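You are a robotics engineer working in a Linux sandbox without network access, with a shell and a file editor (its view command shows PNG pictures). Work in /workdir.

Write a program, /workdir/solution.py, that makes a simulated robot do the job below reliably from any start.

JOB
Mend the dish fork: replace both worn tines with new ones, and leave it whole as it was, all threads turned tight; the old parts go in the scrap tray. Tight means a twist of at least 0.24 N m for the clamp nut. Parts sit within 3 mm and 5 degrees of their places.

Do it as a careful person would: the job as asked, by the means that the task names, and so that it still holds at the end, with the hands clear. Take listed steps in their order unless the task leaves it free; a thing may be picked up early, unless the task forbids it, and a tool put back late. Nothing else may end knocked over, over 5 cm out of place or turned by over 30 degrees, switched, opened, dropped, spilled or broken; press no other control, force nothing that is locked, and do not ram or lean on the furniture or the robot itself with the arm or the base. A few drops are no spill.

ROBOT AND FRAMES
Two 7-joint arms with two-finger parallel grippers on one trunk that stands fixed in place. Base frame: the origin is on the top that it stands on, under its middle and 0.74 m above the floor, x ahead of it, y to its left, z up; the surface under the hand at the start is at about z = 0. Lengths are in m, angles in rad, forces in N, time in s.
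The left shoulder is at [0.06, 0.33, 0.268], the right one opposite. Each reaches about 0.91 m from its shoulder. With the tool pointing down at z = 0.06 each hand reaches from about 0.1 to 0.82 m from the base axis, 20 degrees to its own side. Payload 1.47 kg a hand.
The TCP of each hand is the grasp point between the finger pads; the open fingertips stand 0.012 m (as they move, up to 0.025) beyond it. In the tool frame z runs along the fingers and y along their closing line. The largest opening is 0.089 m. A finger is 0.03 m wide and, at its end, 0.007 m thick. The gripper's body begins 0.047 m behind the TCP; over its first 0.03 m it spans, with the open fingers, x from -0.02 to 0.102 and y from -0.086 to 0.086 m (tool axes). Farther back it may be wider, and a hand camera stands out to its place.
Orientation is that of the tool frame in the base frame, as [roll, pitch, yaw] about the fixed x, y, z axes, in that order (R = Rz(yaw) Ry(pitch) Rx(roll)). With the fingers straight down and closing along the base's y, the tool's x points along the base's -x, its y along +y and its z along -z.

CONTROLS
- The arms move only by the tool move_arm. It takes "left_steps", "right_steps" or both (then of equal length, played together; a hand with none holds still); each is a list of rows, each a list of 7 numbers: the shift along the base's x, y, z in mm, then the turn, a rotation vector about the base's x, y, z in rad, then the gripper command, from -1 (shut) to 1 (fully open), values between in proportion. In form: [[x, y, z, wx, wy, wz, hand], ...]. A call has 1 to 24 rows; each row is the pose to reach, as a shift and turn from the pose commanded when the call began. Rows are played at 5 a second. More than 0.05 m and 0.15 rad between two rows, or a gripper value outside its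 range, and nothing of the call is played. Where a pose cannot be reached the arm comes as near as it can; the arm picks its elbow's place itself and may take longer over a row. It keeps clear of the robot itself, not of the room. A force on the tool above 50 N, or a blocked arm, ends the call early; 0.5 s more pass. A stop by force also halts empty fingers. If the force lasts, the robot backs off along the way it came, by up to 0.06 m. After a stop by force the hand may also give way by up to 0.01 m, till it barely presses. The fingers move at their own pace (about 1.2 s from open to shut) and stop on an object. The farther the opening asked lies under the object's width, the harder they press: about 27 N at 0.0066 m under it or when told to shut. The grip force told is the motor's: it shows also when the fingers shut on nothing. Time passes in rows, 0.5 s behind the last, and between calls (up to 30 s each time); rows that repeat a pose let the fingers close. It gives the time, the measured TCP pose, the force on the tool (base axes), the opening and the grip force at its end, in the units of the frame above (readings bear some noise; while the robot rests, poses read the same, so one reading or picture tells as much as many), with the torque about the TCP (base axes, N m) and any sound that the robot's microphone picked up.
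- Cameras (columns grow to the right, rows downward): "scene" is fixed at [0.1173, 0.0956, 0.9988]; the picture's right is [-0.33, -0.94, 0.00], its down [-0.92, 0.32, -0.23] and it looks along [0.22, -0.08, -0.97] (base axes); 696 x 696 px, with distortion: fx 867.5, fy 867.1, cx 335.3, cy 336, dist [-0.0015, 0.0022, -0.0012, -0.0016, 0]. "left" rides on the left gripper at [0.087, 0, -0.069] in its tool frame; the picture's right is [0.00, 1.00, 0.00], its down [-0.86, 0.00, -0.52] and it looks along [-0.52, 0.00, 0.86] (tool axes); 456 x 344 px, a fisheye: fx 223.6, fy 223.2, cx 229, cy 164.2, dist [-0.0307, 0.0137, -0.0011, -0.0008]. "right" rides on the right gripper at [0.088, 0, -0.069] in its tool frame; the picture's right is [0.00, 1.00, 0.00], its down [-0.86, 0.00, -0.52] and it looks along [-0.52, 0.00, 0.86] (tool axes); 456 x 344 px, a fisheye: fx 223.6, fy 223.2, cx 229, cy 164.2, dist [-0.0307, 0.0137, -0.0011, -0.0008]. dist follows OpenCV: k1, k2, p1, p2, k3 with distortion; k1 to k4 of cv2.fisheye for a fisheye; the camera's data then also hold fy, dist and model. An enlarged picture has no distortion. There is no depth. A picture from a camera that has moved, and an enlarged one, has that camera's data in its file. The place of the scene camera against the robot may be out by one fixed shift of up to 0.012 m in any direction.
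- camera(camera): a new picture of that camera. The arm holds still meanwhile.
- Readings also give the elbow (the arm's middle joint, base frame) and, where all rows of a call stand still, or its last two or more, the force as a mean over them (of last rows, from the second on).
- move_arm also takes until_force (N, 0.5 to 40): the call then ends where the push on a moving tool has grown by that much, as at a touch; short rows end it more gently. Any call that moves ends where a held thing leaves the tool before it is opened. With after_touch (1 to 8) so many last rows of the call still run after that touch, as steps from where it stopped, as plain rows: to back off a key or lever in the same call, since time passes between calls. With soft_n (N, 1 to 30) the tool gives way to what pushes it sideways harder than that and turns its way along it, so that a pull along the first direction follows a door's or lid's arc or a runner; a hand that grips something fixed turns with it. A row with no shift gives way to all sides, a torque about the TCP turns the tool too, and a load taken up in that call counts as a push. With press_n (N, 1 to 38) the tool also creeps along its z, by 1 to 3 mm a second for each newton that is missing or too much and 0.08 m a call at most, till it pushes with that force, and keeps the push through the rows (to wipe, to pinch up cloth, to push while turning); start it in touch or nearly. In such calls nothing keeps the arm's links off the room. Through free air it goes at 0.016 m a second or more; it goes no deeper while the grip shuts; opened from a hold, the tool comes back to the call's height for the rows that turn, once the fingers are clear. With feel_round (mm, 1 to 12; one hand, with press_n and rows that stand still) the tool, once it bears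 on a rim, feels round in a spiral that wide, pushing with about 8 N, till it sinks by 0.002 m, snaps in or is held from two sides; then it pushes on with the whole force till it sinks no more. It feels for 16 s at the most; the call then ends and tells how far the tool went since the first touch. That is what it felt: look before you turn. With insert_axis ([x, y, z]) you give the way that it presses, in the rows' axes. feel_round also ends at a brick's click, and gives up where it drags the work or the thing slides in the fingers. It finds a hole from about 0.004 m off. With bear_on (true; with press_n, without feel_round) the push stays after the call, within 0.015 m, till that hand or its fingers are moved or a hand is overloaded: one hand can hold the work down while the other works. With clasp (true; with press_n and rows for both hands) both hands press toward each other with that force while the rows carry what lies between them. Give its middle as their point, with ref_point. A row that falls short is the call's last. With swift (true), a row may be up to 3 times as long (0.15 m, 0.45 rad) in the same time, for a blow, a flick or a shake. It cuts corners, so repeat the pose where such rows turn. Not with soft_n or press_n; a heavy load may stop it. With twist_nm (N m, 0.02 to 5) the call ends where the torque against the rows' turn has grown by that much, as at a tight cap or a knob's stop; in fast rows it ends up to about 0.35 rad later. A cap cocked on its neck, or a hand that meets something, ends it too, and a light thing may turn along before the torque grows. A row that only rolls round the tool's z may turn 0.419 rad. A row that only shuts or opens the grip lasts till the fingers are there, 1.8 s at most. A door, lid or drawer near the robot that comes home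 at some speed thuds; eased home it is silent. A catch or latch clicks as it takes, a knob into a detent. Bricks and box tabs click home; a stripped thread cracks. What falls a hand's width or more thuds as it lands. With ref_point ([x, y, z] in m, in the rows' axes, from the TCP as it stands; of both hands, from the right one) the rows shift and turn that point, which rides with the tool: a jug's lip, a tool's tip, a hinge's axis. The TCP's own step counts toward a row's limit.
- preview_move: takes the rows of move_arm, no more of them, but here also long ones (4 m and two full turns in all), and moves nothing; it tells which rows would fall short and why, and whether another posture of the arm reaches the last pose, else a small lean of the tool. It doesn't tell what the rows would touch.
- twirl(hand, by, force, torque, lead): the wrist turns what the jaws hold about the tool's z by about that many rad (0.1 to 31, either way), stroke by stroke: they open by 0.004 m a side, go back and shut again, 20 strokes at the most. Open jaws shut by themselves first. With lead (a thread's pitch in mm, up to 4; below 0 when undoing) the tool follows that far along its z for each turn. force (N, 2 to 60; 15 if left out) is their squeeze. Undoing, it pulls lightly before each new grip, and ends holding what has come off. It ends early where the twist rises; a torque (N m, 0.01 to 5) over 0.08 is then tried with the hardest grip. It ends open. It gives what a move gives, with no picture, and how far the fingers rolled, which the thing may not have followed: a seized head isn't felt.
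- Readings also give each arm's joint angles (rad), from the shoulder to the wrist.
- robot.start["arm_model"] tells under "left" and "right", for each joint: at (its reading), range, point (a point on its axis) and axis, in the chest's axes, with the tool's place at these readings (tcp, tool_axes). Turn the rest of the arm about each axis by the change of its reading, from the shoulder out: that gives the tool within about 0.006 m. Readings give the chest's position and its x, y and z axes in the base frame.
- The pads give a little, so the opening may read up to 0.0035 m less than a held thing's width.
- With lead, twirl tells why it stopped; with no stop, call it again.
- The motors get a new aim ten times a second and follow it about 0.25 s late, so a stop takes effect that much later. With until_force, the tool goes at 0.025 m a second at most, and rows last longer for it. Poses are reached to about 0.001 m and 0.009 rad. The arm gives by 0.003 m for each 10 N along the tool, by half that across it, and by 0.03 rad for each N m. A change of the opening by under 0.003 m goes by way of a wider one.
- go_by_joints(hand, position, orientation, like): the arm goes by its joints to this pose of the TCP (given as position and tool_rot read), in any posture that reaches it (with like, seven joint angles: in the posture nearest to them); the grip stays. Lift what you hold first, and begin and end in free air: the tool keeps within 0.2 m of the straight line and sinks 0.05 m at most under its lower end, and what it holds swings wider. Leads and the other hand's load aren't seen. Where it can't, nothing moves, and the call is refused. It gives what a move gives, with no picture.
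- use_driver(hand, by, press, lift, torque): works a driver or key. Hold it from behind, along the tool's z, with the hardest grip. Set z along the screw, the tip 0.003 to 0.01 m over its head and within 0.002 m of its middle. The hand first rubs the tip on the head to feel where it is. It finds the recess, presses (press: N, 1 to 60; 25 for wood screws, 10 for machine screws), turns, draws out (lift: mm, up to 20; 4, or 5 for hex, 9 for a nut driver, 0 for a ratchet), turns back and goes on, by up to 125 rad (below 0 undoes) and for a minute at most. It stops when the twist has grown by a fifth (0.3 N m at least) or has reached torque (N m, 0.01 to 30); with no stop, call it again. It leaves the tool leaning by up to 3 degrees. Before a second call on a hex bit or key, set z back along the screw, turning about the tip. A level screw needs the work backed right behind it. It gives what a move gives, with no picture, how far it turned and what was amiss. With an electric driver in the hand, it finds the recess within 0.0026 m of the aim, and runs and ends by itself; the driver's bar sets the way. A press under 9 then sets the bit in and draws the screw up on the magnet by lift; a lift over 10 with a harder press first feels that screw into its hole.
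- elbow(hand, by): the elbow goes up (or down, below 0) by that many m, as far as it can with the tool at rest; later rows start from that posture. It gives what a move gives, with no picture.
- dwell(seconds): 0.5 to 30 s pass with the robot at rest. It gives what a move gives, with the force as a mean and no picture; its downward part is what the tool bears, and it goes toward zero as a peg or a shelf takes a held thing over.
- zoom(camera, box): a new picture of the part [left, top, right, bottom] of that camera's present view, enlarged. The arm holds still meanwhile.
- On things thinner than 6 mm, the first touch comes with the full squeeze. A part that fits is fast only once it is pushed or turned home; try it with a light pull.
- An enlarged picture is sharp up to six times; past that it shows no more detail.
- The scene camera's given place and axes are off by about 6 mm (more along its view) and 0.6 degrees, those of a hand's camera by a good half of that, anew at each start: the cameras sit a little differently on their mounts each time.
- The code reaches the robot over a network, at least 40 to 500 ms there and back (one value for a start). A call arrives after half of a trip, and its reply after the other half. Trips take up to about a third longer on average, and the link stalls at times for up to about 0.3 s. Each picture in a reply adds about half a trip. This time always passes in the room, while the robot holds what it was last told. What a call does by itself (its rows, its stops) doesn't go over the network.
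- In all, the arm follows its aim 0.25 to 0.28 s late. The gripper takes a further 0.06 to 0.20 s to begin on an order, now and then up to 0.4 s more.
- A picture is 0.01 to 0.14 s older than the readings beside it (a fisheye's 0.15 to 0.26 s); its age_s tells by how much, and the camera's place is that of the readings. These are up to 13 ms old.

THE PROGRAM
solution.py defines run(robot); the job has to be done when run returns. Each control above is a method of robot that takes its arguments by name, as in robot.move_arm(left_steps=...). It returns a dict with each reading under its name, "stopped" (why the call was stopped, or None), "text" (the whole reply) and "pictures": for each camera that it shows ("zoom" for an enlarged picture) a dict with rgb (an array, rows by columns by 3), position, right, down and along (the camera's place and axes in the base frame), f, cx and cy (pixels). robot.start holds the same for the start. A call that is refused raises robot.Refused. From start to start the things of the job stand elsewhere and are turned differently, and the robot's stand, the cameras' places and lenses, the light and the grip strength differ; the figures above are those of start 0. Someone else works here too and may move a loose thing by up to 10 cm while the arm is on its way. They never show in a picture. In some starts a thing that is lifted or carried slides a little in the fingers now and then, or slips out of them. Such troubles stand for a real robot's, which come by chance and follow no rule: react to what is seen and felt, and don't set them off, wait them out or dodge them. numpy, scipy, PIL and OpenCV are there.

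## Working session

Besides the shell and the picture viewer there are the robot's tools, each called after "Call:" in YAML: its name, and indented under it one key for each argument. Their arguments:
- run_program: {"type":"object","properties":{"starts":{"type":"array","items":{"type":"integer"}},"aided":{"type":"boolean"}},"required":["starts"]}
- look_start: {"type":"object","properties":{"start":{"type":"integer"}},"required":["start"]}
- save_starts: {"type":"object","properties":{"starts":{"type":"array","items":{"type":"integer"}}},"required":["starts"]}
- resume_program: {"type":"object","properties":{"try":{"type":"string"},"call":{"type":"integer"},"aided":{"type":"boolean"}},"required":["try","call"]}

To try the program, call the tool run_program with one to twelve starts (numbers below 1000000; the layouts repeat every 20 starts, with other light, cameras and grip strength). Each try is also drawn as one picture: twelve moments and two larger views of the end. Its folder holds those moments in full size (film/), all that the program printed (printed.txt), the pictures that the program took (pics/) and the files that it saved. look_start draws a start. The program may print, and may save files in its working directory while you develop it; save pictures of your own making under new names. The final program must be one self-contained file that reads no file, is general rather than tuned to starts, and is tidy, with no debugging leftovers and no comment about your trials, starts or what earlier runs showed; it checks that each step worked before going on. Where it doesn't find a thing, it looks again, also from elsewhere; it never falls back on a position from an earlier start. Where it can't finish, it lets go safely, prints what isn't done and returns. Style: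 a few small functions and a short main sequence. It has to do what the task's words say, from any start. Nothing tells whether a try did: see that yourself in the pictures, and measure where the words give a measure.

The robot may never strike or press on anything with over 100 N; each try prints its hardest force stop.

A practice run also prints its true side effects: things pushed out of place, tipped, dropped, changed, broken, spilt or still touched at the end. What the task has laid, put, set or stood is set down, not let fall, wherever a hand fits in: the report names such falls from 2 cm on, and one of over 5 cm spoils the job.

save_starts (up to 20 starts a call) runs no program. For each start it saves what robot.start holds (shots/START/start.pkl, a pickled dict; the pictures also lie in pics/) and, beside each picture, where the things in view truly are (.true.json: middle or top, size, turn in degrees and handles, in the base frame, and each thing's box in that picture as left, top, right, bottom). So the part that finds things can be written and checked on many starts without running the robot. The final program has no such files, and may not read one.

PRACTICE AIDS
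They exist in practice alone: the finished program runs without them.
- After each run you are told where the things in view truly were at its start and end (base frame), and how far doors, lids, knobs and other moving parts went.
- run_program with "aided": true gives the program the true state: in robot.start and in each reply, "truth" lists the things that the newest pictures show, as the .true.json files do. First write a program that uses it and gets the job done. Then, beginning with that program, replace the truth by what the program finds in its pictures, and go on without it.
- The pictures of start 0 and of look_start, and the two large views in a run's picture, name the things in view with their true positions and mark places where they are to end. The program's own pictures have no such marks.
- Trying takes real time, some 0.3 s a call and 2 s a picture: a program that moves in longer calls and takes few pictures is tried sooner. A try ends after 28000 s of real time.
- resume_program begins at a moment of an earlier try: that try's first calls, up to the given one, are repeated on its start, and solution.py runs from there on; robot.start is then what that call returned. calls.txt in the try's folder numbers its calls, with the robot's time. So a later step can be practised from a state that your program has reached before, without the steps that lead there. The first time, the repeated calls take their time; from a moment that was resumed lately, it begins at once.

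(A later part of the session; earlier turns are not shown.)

```bash
cd /workdir; sed -n 400,873p dev/main.py
```

```text
    fits = []
    while len(fits) < 3 and scores.max() > 0:
        best = scores.argmax()
        fits.append(align([view], shape, frames[best], (cell, 0.8, 0.5), pivot, spread, solids))
        scores[abs(cells - cells[best]).max(1) <= 1] = 0
    return max(fits, key=lambda fit: fit[1], default=(guess, 0.0))


# ---------------------------------------------------------------- moving

class Hand:
    """One arm: its readings, the pose it was last told, and its camera."""

    def __init__(self, robot, side):
        self.robot, self.side = robot, side
        self.read(robot.start)
        self.aim, self.asked = self.tool, self.opening
        self.shoulder = 1000 * np.array(robot.start["arm_model"][side]["point"][0][:2])
        self.mount_error, self.held = np.eye(4), None
        self.first_view = View(robot.start["pictures"][side], self)
        self.mount = inv(self.tool) @ self.first_view.given
        self.table = table_colour(self.first_view.picture["rgb"])

    def read(self, reply):
        reading = {key[len(self.side) + 1:]: value for key, value in reply.items()
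                   if key.startswith(self.side + "_")}
        self.tool = pose(*1000 * np.array(reading["position"]))
        self.tool[:3, :3] = Rotation.from_euler("xyz", reading["tool_rot"]).as_matrix()
        self.opening, self.squeeze = 1000 * reading["opening"], reading["grasp_force"]
        self.force, self.wrist = np.array(reading["contact_force"]), reading["joint angles"][6]
        self.elbow_z = 1000 * reading["elbow"][2]
        return reply["stopped"]

    def bearing(self, tool):
        x, y = tool[:2, 3] - self.shoulder
        return np.arctan2(y, x)

    def reaches(self, tool):
        """Within the arm's ring, and the camera not toward the shoulder, where the wrist ends."""
        radius = np.hypot(*(tool[:2, 3] - self.shoulder))
        return REACH[0] < radius < REACH[1] and abs(wrap(heading(tool) - self.bearing(tool))) < np.pi - 0.2

    def path(self, goal, stride):
        """Poses from the aim to goal, swung round the shoulder, within the wrist's range."""
        swing = wrap(self.bearing(goal) - self.bearing(self.aim))
        turn = wrap(heading(goal) - heading(self.aim))
        wrist = self.wrist + turn - swing
        if abs(wrist) > 3.25 and abs(turn - swing) > 0.3:
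            turn -= 2 * np.pi * np.sign(wrist)
        rest = difference(goal, pose(yaw=turn) @ self.aim)[3:]
        radii = [np.hypot(*(frame[:2, 3] - self.shoulder)) for frame in (self.aim, goal)]
        rise = goal[2, 3] - self.aim[2, 3]
        length = np.linalg.norm([swing * max(radii), radii[1] - radii[0], rise])
        count = int(max(length / stride, np.hypot(turn, np.linalg.norm(rest)) / 0.13)) + 1
        for share in np.arange(1, count + 1) / count:
            frame = offset([0, 0, 0, *(share * rest)]) @ pose(yaw=share * turn) @ self.aim
            angle, radius = self.bearing(self.aim) + share * swing, np.interp(share, (0, 1), radii)
            frame[:2, 3] = self.shoulder + radius * np.array([np.cos(angle), np.sin(angle)])
            frame[2, 3] = self.aim[2, 3] + share * rise
            yield frame

    def play(self, frames, **options):
        """Runs through the poses; gives the reason if it was stopped on the way."""
        grip = float(np.clip(2 * self.asked / WIDE_OPEN - 1, -1, 1))
        for first in range(0, len(frames), 20):
            batch = frames[first:first + 20]
            rows = [[*difference(frame, self.aim).tolist(), grip] for frame in batch]
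            stopped = self.read(self.robot.move_arm(**{self.side + "_steps": rows}, **options))
            self.aim = self.tool if stopped or "press_n" in options else batch[-1]
            if stopped:
                return stopped
        return None

    def move(self, goal, opening=None, stride=35.0):
        """Goes through free air and checks that it has arrived, with its load."""
        self.asked = self.asked if opening is None else opening
        stopped = self.play([*self.path(goal, stride), goal])
        self.check_load()
        miss = difference(self.tool, self.aim)
        if stopped or np.linalg.norm(miss[:3]) > 6 or np.linalg.norm(miss[3:]) > 0.06:
            raise Trouble(f"the {self.side} hand did not arrive ({stopped})")
        self.aim = stepped(self.aim, 0.35 * miss)

    def settle(self, goal, point=(0, 0, 0), within=0.4):
        """Moves to goal until a point that rides with the tool is truly over its place."""
        for _ in range(5):
            self.move(goal, stride=12.0)
            miss = apply(goal, point) - apply(self.tool, point)
            if np.hypot(*miss[:2]) < within and np.linalg.norm(difference(goal, self.tool)[3:]) < 0.009:
                return

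    def lower(self, z, force=4.0, stride=2.0):
        """Goes straight down to z; tells whether a touch ended it."""
        stopped = self.play(list(self.path(at_height(self.aim, z), stride)), until_force=force)
        self.check_load()
        return stopped is not None

    def rise(self, z, stride=35.0):
        if self.aim[2, 3] < z - 1:
            self.move(at_height(self.aim, z), stride=stride)

    def travel(self, goal, opening=None, height=TRAVEL_Z):
        """Up over everything on the table, across, and down to goal."""
        if apart(goal, self.aim) > 10 or abs(wrap(heading(goal) - heading(self.aim))) > 0.15:
            self.rise(height)
            self.move(at_height(goal, max(height, goal[2, 3])), opening)
        if abs(difference(goal, self.aim)[:3]).max() > 1 or opening not in (None, self.asked):
            self.move(goal, opening)

    def set_fingers(self, opening):
        self.asked = opening
        self.play([self.aim, self.aim])

    def grips(self, width):
        return abs(self.opening - width + 1) < 3.5 and self.squeeze > 8

    def check_load(self):
        if self.held and not self.grips(self.held.width):
            name, self.held = self.held.name, None
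            raise Trouble(f"the {name} has left the fingers")

    def twirl(self, turns, **options):
        reply = self.robot.twirl(hand=self.side, by=2 * np.pi * turns,
                                 lead=float(np.sign(turns)) * PITCH, **options)
        stopped = self.read(reply)
        self.aim, self.asked = self.tool, self.opening
        return stopped or ""

    def look(self, points=None):
        """A picture of the whole view, or an enlarged one that takes in the points."""
        if points is None:
            return View(self.robot.camera(camera=self.side)["pictures"][self.side], self)
        camera = self.tool @ self.mount @ self.mount_error
        pixels = self.first_view.pixels(apply(inv(camera), points))
        frame = np.array([[45, 2], [411, 290]])
        lo, hi = np.clip(pixels.min(0), frame[0], frame[1] - 40), np.clip(pixels.max(0), frame[0] + 40, frame[1])
        reply = self.robot.zoom(camera=self.side, box=[int(v) for v in (*lo, *hi)])
        return View(reply["pictures"]["zoom"], self)


# ---------------------------------------------------------------- the parts

class Part:
    """A loose part: its shape, where it was last seen, and the ways to grasp it."""

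    def __init__(self, name, shape, placed, width=0.0, opening=0.0, grasps=()):
        self.name, self.shape, self.pose = name, shape, placed
        self.width, self.opening, self.grasps = width, opening, list(grasps)
        self.in_hand = None

    def corners(self, margin, placed=None):
        outer = self.shape.outer + np.array([[-margin, -margin, 0], [margin, margin, 0]])
        return apply(self.pose if placed is None else placed, box_points(outer, 40.0))


def grasp_poses(width, tip_height, places, yaws):
    """Tool poses in a part's frame with the fingertips so high over its underside."""
    return [pose(x, 0, tip_height + fingertip(width), yaw) @ DOWN for x in places for yaw in yaws]


def tine(name, shape, placed):
    return Part(name, shape, placed, 20, 33, grasp_poses(20, 2, (56, 70, 84, 98), [0]))


def off_place(part, goal):
    """Distance of a part's middle from where it belongs, and the angle that it is out."""
    errors = [(np.linalg.norm(apply(part.pose, part.shape.middle) - apply(goal, part.shape.middle)),
               np.linalg.norm(difference(goal @ pose(yaw=2 * np.pi * k / part.shape.turns), part.pose)[3:]))
              for k in range(part.shape.turns)]
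    return min(errors, key=lambda error: error[1])


class Bench:
    """The fork, the parts around it and the hand that works on them."""

    def __init__(self, robot):
        self.hands = [Hand(robot, side) for side in ("left", "right")]
        self.hand, self.fork, self.parts, self.overview = self.hands[0], None, [], []

    def solids(self, but=None):
        return [(self.fork, STAND)] + [(part.pose, part.shape.boxes) for part in self.parts
                                       if part is not but and part is not self.hand.held]

    def room_for(self, tool, part):
        points = apply(tool, gripper_points(part.opening))
        return self.hand.reaches(tool) and clearance(points, self.solids(part)).min() > 1.5

    # ---- finding

    def overlook(self, point, count=4):
        """Pictures of a point on the table from high up, each from another side."""
        hand, taken = self.hand, []
        for turn in np.pi * np.array([0, 1, 0.5, -0.5, 0.25, -0.75, -0.25, 0.75]):
            tool = pose(*point[:2], SURVEY_Z, np.pi / 2 + turn) @ pose(-110) @ DOWN
            away = tool[:2, 3] - hand.shoulder
            tool[:2, 3] = hand.shoulder + away * np.clip(np.hypot(*away), 260, 600) / np.hypot(*away)
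            tool[0, 3] = min(tool[0, 3], 420)
            if hand.reaches(tool) and len(taken) < count:
                hand.travel(tool, None if hand.held else WIDE_OPEN, height=max(TRAVEL_Z, hand.aim[2, 3]))
                taken.append(hand.look())
                yield taken[-1]

    def glimpse_fork(self, view):
        """The fork's rough pose from its two worn tines and the hood at one end of them."""
        bars = Shape(TINE_EDGES, [], box(0, 170, -10, 10, 0, 12), "tan", 1)
        found = [bar @ pose(85) for bar in spot([view], bars, (300, 0), 600, SEAT_Z)]
        for a, b in itertools.combinations(found, 2):
            along, across = apply(inv(a), b[:3, 3])[:2]
            if abs(abs(across) - 2 * TINE_Y) < 10 and abs(along) < 60:
                middle = a @ pose(along / 2, across / 2, -SEAT_Z)
                ends = [middle @ pose(yaw=yaw) @ pose(-114) for yaw in (0, np.pi)]
                white = [view.colours(end[:2, 3], 24, FORK_TOP, 3.0)[0]["white"].mean() for end in ends]
                if max(white) > 0.3:
                    return ends[int(np.argmax(white))]
        return None

    def find_fork(self):
        first = (hand.first_view for hand in self.hands if hand.table is not None)
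        later = (view for y in (0, 300, -300) for view in self.overlook((300, y), 2))
        for view in itertools.chain(first, later):
            self.fork = self.glimpse_fork(view)
            if self.fork is not None:
                return
        raise Trouble("the fork was not found")

    def measure_fork(self):
        """Looks at the fork from all round: gives its exact pose and the camera's true mounting."""
        hand, shape, views, guesses = self.hand, whole_fork(), [], []
        for yaw, x, z in ((0, 10, 190), (np.pi / 2, 20, 215), (-np.pi / 2, 20, 215), (np.pi, 30, 175)):
            tool = self.fork @ pose(x, 0, z, yaw) @ pose(-30) @ DOWN
            if hand.reaches(tool):
                hand.travel(tool, WIDE_OPEN, height=170)
                views.append(hand.look(apply(self.fork, box_points(shape.outer, 40.0))))
                spread = (10, 10, 0, 0, 0, 0.02) if guesses else (24, 14, 0, 0, 0, 0.07)
                self.fork = locate(views[-1], shape, self.fork, self.fork, spread)[0]
                guesses.append(locate(views[-1], shape, self.fork, self.fork, (6, 6, 9, 0, 0, 0.012))[0])
        self.fork, share = solve_mount(views, guesses, shape)
        if len(views) < 3 or share < 0.5:
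            raise Trouble("the fork could not be measured")

    def survey(self):
        """Finds the new tines and the tray, and maps the free table."""
        centre = apply(self.fork, (90, 0, 0))
        for view in itertools.chain(self.overlook(centre, 4), self.overlook(apply(self.fork, (300, 0, 0)))):
            self.overview.append(view)
            if len(self.overview) >= 2:
                tines = spot(self.overview, NEW_TINE, centre, 390, 0)
                trays = spot(self.overview, TRAY, centre, 600, 0)
                if len(tines) >= 2 and trays:
                    return tines[:2], trays[0]
        raise Trouble("the new tines or the scrap tray were not found")

    def inspect(self, part, spread):
        """Looks closely at where the part should lie; tells whether it is there."""
        view = self.hand.look(part.corners(14))
        guesses = [part.pose]
        if part.shape.turns == 1 and not self.on_fork(part):
            guesses.append(part.pose @ pose(2 * part.shape.middle[0], yaw=np.pi))
        fits = [locate(view, part.shape, guess, guess @ pose(part.shape.middle[0]), spread, self.solids(part))
                for guess in guesses]
        placed, share = max(fits, key=lambda fit: fit[1])
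        if share > 0.45:
            part.pose = placed
        return share > 0.45

    def on_fork(self, part):
        return part.pose[2, 3] > 30

    def search(self, part):
        """Looks for a part that is no longer where it was."""
        others = [other for other in self.parts if other is not part and other.shape is part.shape]
        centre = apply(part.pose, part.shape.middle)
        for view in self.overlook(centre):
            for placed in spot([view], part.shape, centre, 300, 0):
                middle = apply(placed, part.shape.middle)
                if all(np.linalg.norm(middle - apply(other.pose, other.shape.middle)) > 20 for other in others):
                    part.pose = placed
                    return
        raise Trouble(f"the {part.name} was not found")

    def choose_grasp(self, part):
        usable = [grasp for grasp in part.grasps if self.room_for(part.pose @ grasp, part)]
        if not usable:
            raise Trouble(f"no room to grasp the {part.name}")
        if part.shape.turns == 1:
            return usable[0]
        return min(usable, key=lambda grasp: abs(wrap(
            heading(part.pose @ grasp) - self.hand.bearing(part.pose))))

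    def approach(self, part):
        """Hovers over the part's grasp until it is seen to lie right there."""
        for _ in range(6):
            grasp, before = self.choose_grasp(part), part.pose
            self.hand.travel(pose(z=HOVER) @ part.pose @ grasp, part.opening)
            turn = np.pi / 12 if part.shape is NUT else 0.07
            if not self.inspect(part, (8, 8, 0, 0, 0, turn)):
                self.search(part)
            elif apart(before, part.pose) < 12:
                return self.choose_grasp(part)
        raise Trouble(f"the {part.name} could not be pinned down")

    # ---- handling

    def pick(self, part):
        hand, grasp = self.hand, self.approach(part)
        tool = part.pose @ grasp
        hand.travel(pose(z=HOVER) @ tool)
        hand.settle(pose(z=20) @ tool, within=0.7)
        if hand.lower(tool[2, 3], force=5, stride=4):
            raise Trouble(f"the fingers met something on the way to the {part.name}")
        hand.set_fingers(0)
        if not hand.grips(part.width):
            hand.set_fingers(part.opening)
            raise Trouble(f"the fingers missed the {part.name}")
        hand.held, part.in_hand = part, inv(hand.tool) @ part.pose
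        hand.rise(tool[2, 3] + 28, stride=5)

    def measure_held(self, part):
        """Sees how the part now lies between the fingers."""
        hand = self.hand
        hand.check_load()
        guess = hand.tool @ part.in_hand
        view = hand.look(part.corners(14, guess))
        pivot = hand.tool @ pose(z=fingertip(part.width) - 6)
        spread = (10, 1, 6, 0.01, 0.15, np.pi / 12 if part.shape is NUT else 0.012)
        placed, share = locate(view, part.shape, guess, pivot, spread)
        if share < 0.4:
            raise Trouble(f"the {part.name} cannot be made out in the fingers")
        part.in_hand = inv(hand.tool) @ placed

    def tool_for(self, part, goal):
        """The tool pose that brings the held part to goal, or to a like pose of it."""
        tools = [goal @ pose(yaw=2 * np.pi * k / part.shape.turns) @ inv(part.in_hand)
                 for k in range(part.shape.turns)]
        return min(tools, key=lambda tool: abs(wrap(heading(tool) - self.hand.bearing(tool))))

    def release(self, part):
        hand = self.hand
        part.pose, hand.held = at_height(hand.tool @ part.in_hand, part.pose[2, 3]), None
        hand.set_fingers(part.opening)
        hand.rise(hand.aim[2, 3] + HOVER, stride=15)

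    def place(self, part, goal, entry):
        """Carries the held part over goal, lines it up at the height entry and lowers it home."""
        hand = self.hand
        below = fingertip(part.width) + 24 if part.shape is HOOD else 0
        hand.travel(self.tool_for(part, at_height(goal, entry + 14)), height=TRAVEL_Z + below / 2)
        self.measure_held(part)
        tool = self.tool_for(part, goal)
        hand.settle(pose(z=entry + 2 - goal[2, 3]) @ tool, part.in_hand[:3, 3])
        hand.lower(tool[2, 3] - 2.5)
        short = hand.tool[2, 3] - tool[2, 3]
        if short > 2.0:
            raise Trouble(f"the {part.name} stopped {short:.0f} mm short of its place")
        part.pose = goal
        self.release(part)

    def free_place(self, part, grasp):
        """A clear spot of table near the fork, where the part can be set down and taken again."""
        cell, centre = 4.0, self.fork[:2, 3]
        layers = [view.colours(centre, 440, 0, cell) for view in self.overview]
        points = layers[0][1]
        near_known = clearance(points.reshape(-1, 3), [(self.fork, [box(-100, 200, -72, 72, 0, 9)])] + [
            (other.pose, [other.shape.outer]) for other in self.parts]).reshape(points.shape[:2]) < 20
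        clear = np.any([masks["table"] for masks, _ in layers], 0) | near_known
        room = cell * cv2.distanceTransform(np.pad(clear, 1).astype(np.uint8), cv2.DIST_L2, 5)[1:-1, 1:-1]
        outline = box_points(part.shape.outer * [1, 1, 0], 15.0)
        options = []
        for x, y in grid(np.arange(-300, 301, 20), np.arange(-300, 301, 20)):
            goal = pose(centre[0] + x, centre[1] + y, 0, heading(self.fork))
            rows, cols = np.clip((apply(goal, outline)[:, :2] - points[0, 0, :2]) / cell, 0, len(room) - 1).astype(int).T
            if room[rows, cols].min() > 25:
                options.append((np.hypot(x, y) - 2.5 * min(room[rows, cols].min(), 95), goal))
        things = [(self.fork, STAND)] + [(other.pose, [other.shape.outer]) for other in self.parts if other is not part]
        for _, goal in sorted(options, key=lambda option: option[0]):
            if clearance(apply(goal, outline + [0, 0, 3]), things).min() > 38 and self.room_for(goal @ grasp, part):
                return goal
        raise Trouble(f"no room to set down the {part.name}")

    def set_aside(self, part):
        if self.hand.held is not part:
            self.pick(part)
        self.place(part, self.free_place(part, inv(part.in_hand)), 6)

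    def scrap(self, part, tray, side):
        self.pick(part)
        goals = [tray.pose @ pose(0, 20 * side, 4, yaw) @ pose(-TINE_BOX[:, 0].mean()) for yaw in (0, np.pi)]
        goal = max(goals, key=lambda goal: np.hypot(*((goal @ inv(part.in_hand))[:2, 3] - self.hand.shoulder)))
        self.hand.travel(self.tool_for(part, at_height(goal, 110)))
        if not self.inspect(tray, (12, 12, 0, 0, 0, 0.07)):
            raise Trouble("tray")
        goals = [tray.pose @ pose(0, 20 * side, 4, yaw) @ pose(-TINE_BOX[:, 0].mean()) for yaw in (0, np.pi)]
        self.place(part, min(goals, key=lambda other: apart(other, goal)), 34)

    def fit(self, part, goal, entry):
        self.pick(part)
        self.place(part, goal, entry)
        self.inspect(part, (3, 3, 0, 0, 0, 0.06))
        print(part.name, off_place(part, goal))

    def undo_nut(self, nut):
        hand = self.hand
        tool = nut.pose @ self.choose_grasp(nut)
        hand.travel(pose(z=20) @ tool, nut.opening)
        hand.settle(tool)
        for attempt in range(4):
            if "come off" in hand.twirl(-4.9, **({"torque": 1.0} if attempt == 0 else {})):
                hand.asked, hand.held = 0, nut
                nut.in_hand = inv(nut.grasps[0])
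                hand.rise(hand.aim[2, 3] + 15, stride=5)
                return
        raise Trouble("the nut did not come off")

    def tighten_nut(self, nut):
        hand, goal = self.hand, self.fork @ pose(z=NUT_Z)
        self.pick(nut)
        hand.travel(self.tool_for(nut, at_height(goal, STUD_TOP + 14)))
        self.measure_held(nut)
        tool = self.tool_for(nut, goal)
        hand.settle(pose(z=STUD_TOP + 2 - NUT_Z) @ tool, nut.in_hand[:3, 3])
        hand.lower(tool[2, 3], stride=1)
        print("nut rests at", hand.tool[2, 3] - tool[2, 3])
        hand.held = None
        for _ in range(4):
            stopped = hand.twirl(4.9, torque=TWIST)
            print(stopped, hand.tool[2, 3] - tool[2, 3])
            if stopped:
                break
        nut.pose = goal
        hand.rise(hand.aim[2, 3] + HOVER, stride=15)
        self.inspect(nut, (1, 1, 8, 0, 0, np.pi / 12))
        print("nut", off_place(nut, goal))


def solve_mount(views, guesses, shape):
    """The fork's pose and the camera's mounting that fit all views at once."""
    hand = views[0].hand
    rows = np.vstack([np.hstack([view.given[:3, :3], -np.eye(3)[:, :2]]) for view in views])
    fit = np.linalg.lstsq(rows, -np.concatenate([guess[:3, 3] for guess in guesses]), rcond=None)[0]
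    hand.mount_error = hand.mount_error @ pose(*fit[:3])
    fork = pose(*fit[3:], 0, np.angle(sum(np.exp(1j * heading(guess)) for guess in guesses)))
    return align(views, shape, fork, (1.5, 1.0, 0.7, 0.5), fork, (5, 5, 0, 0, 0, 0.03), mount=True)


def run(robot):
    bench = Bench(robot)
    left, right = bench.hands
    bench.find_fork()
    right.travel(pose(250, -550, 350) @ DOWN, height=350)
    bench.measure_fork()
    fork = bench.fork
    new_poses, tray_pose = bench.survey()
    seats = [fork @ pose(0, y, SEAT_Z) for y in (-TINE_Y, TINE_Y)]
    hood = Part("hood", HOOD, fork @ pose(z=HOOD_Z), 55, 72, grasp_poses(55, 31, [0], (np.pi / 2, -np.pi / 2)))
    nut = Part("nut", NUT, fork @ pose(z=NUT_Z), 32, 48, grasp_poses(32, 2, [0], np.arange(12) * np.pi / 6 + np.pi / 12))
    plate = Part("clamp plate", PLATE, fork @ pose(z=PLATE_Z), 76, WIDE_OPEN, grasp_poses(76, 1.5, [0], (0, np.pi)))
    worn = [tine("worn tine", WORN_TINE, seat) for seat in seats]
    new = [tine("new tine", NEW_TINE, placed) for placed in new_poses]
    tray = Part("scrap tray", TRAY, tray_pose)
    bench.parts = [hood, *worn, *new, tray]
    bench.set_aside(hood)
    bench.parts += [nut, plate]
    bench.undo_nut(nut)
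    bench.set_aside(nut)
    bench.set_aside(plate)
    for part, side in zip(worn, (-1, 1)):
        bench.scrap(part, tray, side)
    new.sort(key=lambda part: abs(apply(inv(fork) @ part.pose, part.shape.middle)[1]))
    for part, seat in zip(new, sorted(seats, key=lambda seat: -apart(seat, new[1].pose))):
        bench.fit(part, seat, PIN_TOP)
    bench.fit(plate, fork @ pose(z=PLATE_Z), STUD_TOP)
    bench.tighten_nut(nut)
    bench.fit(hood, fork @ pose(z=HOOD_Z), 85)
    left.rise(SURVEY_Z)
```

```bash
cd /workdir; cat dev/hooks.py; cat dev/mont.py; cat dev/t1.py; cat shots/0/pics/*left*.true.json 2>/dev/null | head -c 2500; ls shots/0 shots/0/pics
```

```text
# ---- development hooks
import time as _time, pickle as _pickle, traceback as _tb
np.set_printoptions(precision=2, suppress=True, linewidth=200)
_N = [0]; _T0 = _time.time(); _STATE = {'t': 0}
def _ps(T): return f"({T[0,3]:.1f},{T[1,3]:.1f},{T[2,3]:.1f} yaw {np.degrees(heading(T)):.1f} tilt {np.degrees(np.arccos(min(1,abs(T[2,2])))):.1f})"
def _name(shape): return next((k for k, v in globals().items() if v is shape), 'FORK')
def _draw(view, shape, placed, solids, tag):
    im = view.picture['rgb'][:, :, ::-1].copy()
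    try:
        pts, nn = view.visible(shape, placed, solids)
        e, w = view.edges_near(pts, nn, placed, max(0.5 * view.per_mm(placed), 1.5))
        px = view.pixels(apply(inv(view.camera) @ placed, pts))
        for a, b, c in zip(px, e, w):
            ok = np.hypot(*(a - b)) < 0.45 * view.per_mm(placed) and c > 0.1
            cv2.circle(im, tuple(np.round(a * 16).astype(int).tolist()), 14, (0, 255, 0) if ok else (0, 0, 255), -1, cv2.LINE_AA, 4)
    except Trouble: pass
    cv2.putText(im, tag, (3, im.shape[0] - 6), 0, 0.5, (0, 255, 255), 1)
    return im
def _save(view, shape, guess, pivot, spread, solids, placed, share):
    _N[0] += 1
    cv2.imwrite(f'fit_{_N[0]:03d}.png', _draw(view, shape, placed, solids, f'{_N[0]} {_name(shape)} {share:.2f}'))
    pic = dict(view.picture); pic['rgb'] = cv2.imencode('.png', pic['rgb'])[1]
    _pickle.dump(dict(picture=pic, gripper=view.gripper, mount_error=view.hand.mount_error, table=view.hand.table, shape=_name(shape), guess=guess, pivot=pivot, spread=spread, solids=list(solids), placed=placed, share=share, held=getattr(view.hand.held, 'name', None)), open(f'fit_{_N[0]:03d}.pkl', 'wb'))
_locate = locate
def locate(view, shape, guess, pivot, spread, solids=(), *a, **k):
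    t = _time.process_time(); placed, share = _locate(view, shape, guess, pivot, spread, solids, *a, **k)
    _save(view, shape, guess, pivot, spread, solids, placed, share)
    print(f'  fit {_N[0]} {_name(shape)} {_ps(placed)} share {share:.2f} d {difference(placed, guess) * [1,1,1,57.3,57.3,57.3]} cpu {_time.process_time() - t:.1f}')
    return placed, share
_solve = solve_mount
def solve_mount(views, *a):
    f, s = _solve(views, *a); print('  MOUNT', difference(views[0].hand.mount_error, np.eye(4)) * [1,1,1,1e3,1e3,1e3], 'fork', _ps(f), round(s, 2)); return f, s
_spot = spot
def spot(views, shape, *a):
    r = _spot(views, shape, *a); print('  spot', _name(shape), [_ps(p @ pose(shape.middle[0])) for p in r]); return r
class _Spy:
    def __init__(s, robot): s._r = robot; s.start = robot.start; s.Refused = robot.Refused; s.n = 0
    def __getattr__(s, name):
        def call(**k):
            r = getattr(s._r, name)(**k); s.n += 1
            if name == 'preview_move': print('    preview', r['text'][:200])
            if 't' in r and name not in ('camera', 'zoom'):
                _STATE['t'] = r['t']; h = k.get('hand') or ('left' if 'left_steps' in k else 'right')
                ex = [l[:170] for l in r['text'].split('\n') if not l.startswith(('left_', 'right_', 'chest', 't:')) and 'joints allow' not in l]
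                print(f"    #{s.n} {r['t']:.0f}s {name[:4]} {h[0]} {np.array(r[h+'_position'])*1000} rot {np.round(r[h+'_tool_rot'],3).tolist()} o {r[h+'_opening']*1000:.1f} g {r[h+'_grasp_force']:.0f} F {r[h+'_contact_force']} q2,7 {r[h+'_joint angles'][1]:.1f} {r[h+'_joint angles'][6]:.1f} ez {r[h+'_elbow'][2]:.2f}", {a: b for a, b in k.items() if 'steps' not in a and a != 'hand'} or '', ex or '')
            return r
        return call
def _trace(cls, name):
    f = getattr(cls, name)
    def g(self, *a, **k):
        print(f'{name} {getattr(a[0], "name", "") if a else ""} [sim {_STATE["t"]:.0f} real {_time.time() - _T0:.0f}]'); return f(self, *a, **k)
    setattr(cls, name, g)
for _n in ('measure_fork', 'survey', 'pick', 'place', 'search', 'undo_nut', 'tighten_nut', 'set_aside', 'scrap', 'fit'):
    if hasattr(Bench, _n): _trace(Bench, _n)
_ti = Trouble.__init__
def _tinit(self, *a): print('TROUBLE', *a); _ti(self, *a)
Trouble.__init__ = _tinit
_run = run
def run(robot):
    try: _run(_Spy(robot))
    except Exception: print(_tb.format_exc())
    print(f'END sim {_STATE["t"]:.0f} real {_time.time() - _T0:.0f}' + ' ' * 1500)
import sys,cv2,numpy as np
out,cols,size=sys.argv[1],int(sys.argv[2]),int(sys.argv[3])
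ims=[]
for f in sys.argv[4:]:
    im=cv2.imread(f); s=size/max(im.shape[:2]); im=cv2.resize(im,None,fx=s,fy=s,interpolation=cv2.INTER_AREA if s<1 else cv2.INTER_CUBIC)
    cv2.putText(im,'/'.join(f.split('/')[-3::2])[-30:],(3,12),0,0.4,(0,255,255),1)
    ims.append(im)
H=max(i.shape[0] for i in ims)
ims=[cv2.copyMakeBorder(i,0,H-i.shape[0],0,size-i.shape[1],0) for i in ims]
while len(ims)%cols: ims.append(ims[0]*0)
cv2.imwrite(out,np.vstack([np.hstack(ims[i:i+cols]) for i in range(0,len(ims),cols)]))
import sys,pickle,json,time; sys.path.insert(0,'dev')
from main import *
class R: pass
for i in range(20):
    r=R(); r.start=pickle.load(open(f'shots/{i}/start.pkl','rb')); b=Bench(r)
    T=json.load(open(f'shots/{i}/pics/000_scene.true.json'))['things']; h=[t for t in T if t['name']=='fork hood'][0]['centre']
    out=[]; t=time.time()
    for hd in b.hands:
        f=b.glimpse_fork(hd.first_view); out.append(None if f is None else (np.round(f[:2,3]-np.array(h[:2])*1000).tolist(),round(np.degrees(heading(f)))))
    print(i,out,round(time.time()-t,1))
{"time_s": 0.0, "things": [{"name": "new tine", "centre": [0.381, 0.048, 0.009], "size": [0.222, 0.02, 0.017], "yaw": -82.0, "tilt": 0, "foot_top_z": [0.0, 0.017], "box": [90, 62, 205, 102]}, {"name": "new tine", "centre": [0.437, 0.018, 0.009], "size": [0.222, 0.02, 0.017], "yaw": 87.0, "tilt": 0, "foot_top_z": [0.0, 0.017], "box": [81, 99, 189, 124]}, {"name": "fork hood", "centre": [0.296, -0.1, 0.065], "size": [0.055, 0.091, 0.056], "yaw": -90.0, "tilt": 0, "foot_top_z": [0.037, 0.093], "box": [17, 11, 92, 92]}, {"name": "worn tine", "centre": [0.27, -0.011, 0.053], "size": [0.222, 0.02, 0.017], "yaw": -90.0, "tilt": 0, "foot_top_z": [0.045, 0.062], "box": [61, 5, 163, 44]}, {"name": "worn tine", "centre": [0.322, -0.011, 0.053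], "size": [0.222, 0.02, 0.017], "yaw": -90.0, "tilt": 0, "foot_top_z": [0.045, 0.062], "box": [65, 39, 163, 71]}, {"name": "scrap tray", "top": [0.356, 0.259, 0.004], "size": [0.112, 0.262], "yaw": -86.0}, {"name": "scrap tray", "centre": [0.356, 0.259, 0.015], "size": [0.12, 0.27, 0.03], "yaw": -86.0, "tilt": 0, "foot_top_z": [0.0, 0.03], "box": [218, -20, 318, 143]}, {"name": "leaflet", "centre": [0.625, -0.03, 0.133], "size": [0.42, 0.193, 0.265], "yaw": -90.0, "tilt": 0, "foot_top_z": [0.0, 0.265], "box": [11, 152, 221, 319]}]}shots/0:
pics
start.pkl

shots/0/pics:
000_left.json
000_left.png
000_left.true.json
000_right.json
000_right.png
000_right.true.json
000_scene.json
000_scene.png
000_scene.true.json
```

```bash
cd /workdir; cat dev/main.py dev/hooks.py > solution.py; python -c "import solution"
```

```text
(no output)
```

Call:
run_program:
  starts: [0]

```text
start 0: the program ran to its end; ended at 370 s after 93 calls; force stops 0; side effects: none; picture: runs/011_start0/film.png
truly, at the start (base frame, m): new tine middle [0.381, 0.048, 0.009], turned -82.0 degrees; new tine middle [0.437, 0.018, 0.009], turned 87.0 degrees; fork hood middle [0.296, -0.1, 0.065], turned -90.0 degrees; worn tine middle [0.27, -0.011, 0.053], turned -90.0 degrees; worn tine middle [0.322, -0.011, 0.053], turned -90.0 degrees; scrap tray top [0.356, 0.259, 0.004], turned -86.0 degrees; scrap tray middle [0.356, 0.259, 0.015], turned -86.0 degrees; leaflet middle [0.625, -0.03, 0.133], turned -90.0 degrees
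truly, at the end (base frame, m): new tine middle [0.381, 0.048, 0.009], turned -82.0 degrees; new tine middle [0.437, 0.018, 0.009], turned 87.0 degrees; clamp plate middle [0.176, 0.121, 0.005], turned -90.0 degrees; clamp nut middle [0.177, -0.04, 0.009], turned -90.0 degrees; fork hood middle [0.137, -0.139, 0.028], turned -90.0 degrees; worn tine middle [0.27, -0.011, 0.053], turned -90.0 degrees; worn tine middle [0.355, 0.239, 0.013], turned 4.0 degrees; scrap tray top [0.356, 0.259, 0.004], turned -86.0 degrees; number tag middle [0.271, -0.56, 0.024], turned 0.0 degrees; scrap tray middle [0.356, 0.259, 0.015], turned -86.0 degrees; tag holder middle [0.271, -0.56, 0.01], turned -90.0 degrees; leaflet middle [0.625, -0.03, 0.133], turned -90.0 degrees; thumb nut middle [0.356, -0.51, 0.009], turned 90.0 degrees; tag reader middle [0.356, -0.575, 0.008], turned -86.0 degrees; stop pin middle [0.361, -0.45, 0.011], turned 90.0 degrees; thumb nut middle [0.416, -0.51, 0.009], turned 90.0 degrees
                                                      ~^^^^^^^^^^^^^^^
  File "solution.py", line 785, in scrap
    self.pick(part)
    ~~~~~~~~~^^^^^^
  File "solution.py", line 926, in g
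    print(f'{name} {getattr(a[0], "name", "") if a else ""} [sim {_STATE["t"]:.0f} real {_time.time() - _T0:.0f}]'); return f(self, *a, **k)
                                                                                                                            ~^^^^^^^^^^^^^^^
  File "solution.py", line 715, in pick
    hand.rise(tool[2, 3] + 28, stride=5)
    ~~~~~~~~~^^^^^^^^^^^^^^^^^^^^^^^^^^^
  File "solution.py", line 499, in rise
    self.move(at_height(self.aim, z), stride=stride)
    ~~~~~~~~~^^^^^^^^^^^^^^^^^^^^^^^^^^^^^^^^^^^^^^^
  File "solution.py", line 477, in move
    self.check_load()
    ~~~~~~~~~~~~~~~^^
  File "solution.py", line 519, in check_load
    raise Trouble(f"the {name} has left the fingers")
<run_path>.Trouble: the worn tine has left the fingers

END sim 370 real 507
```

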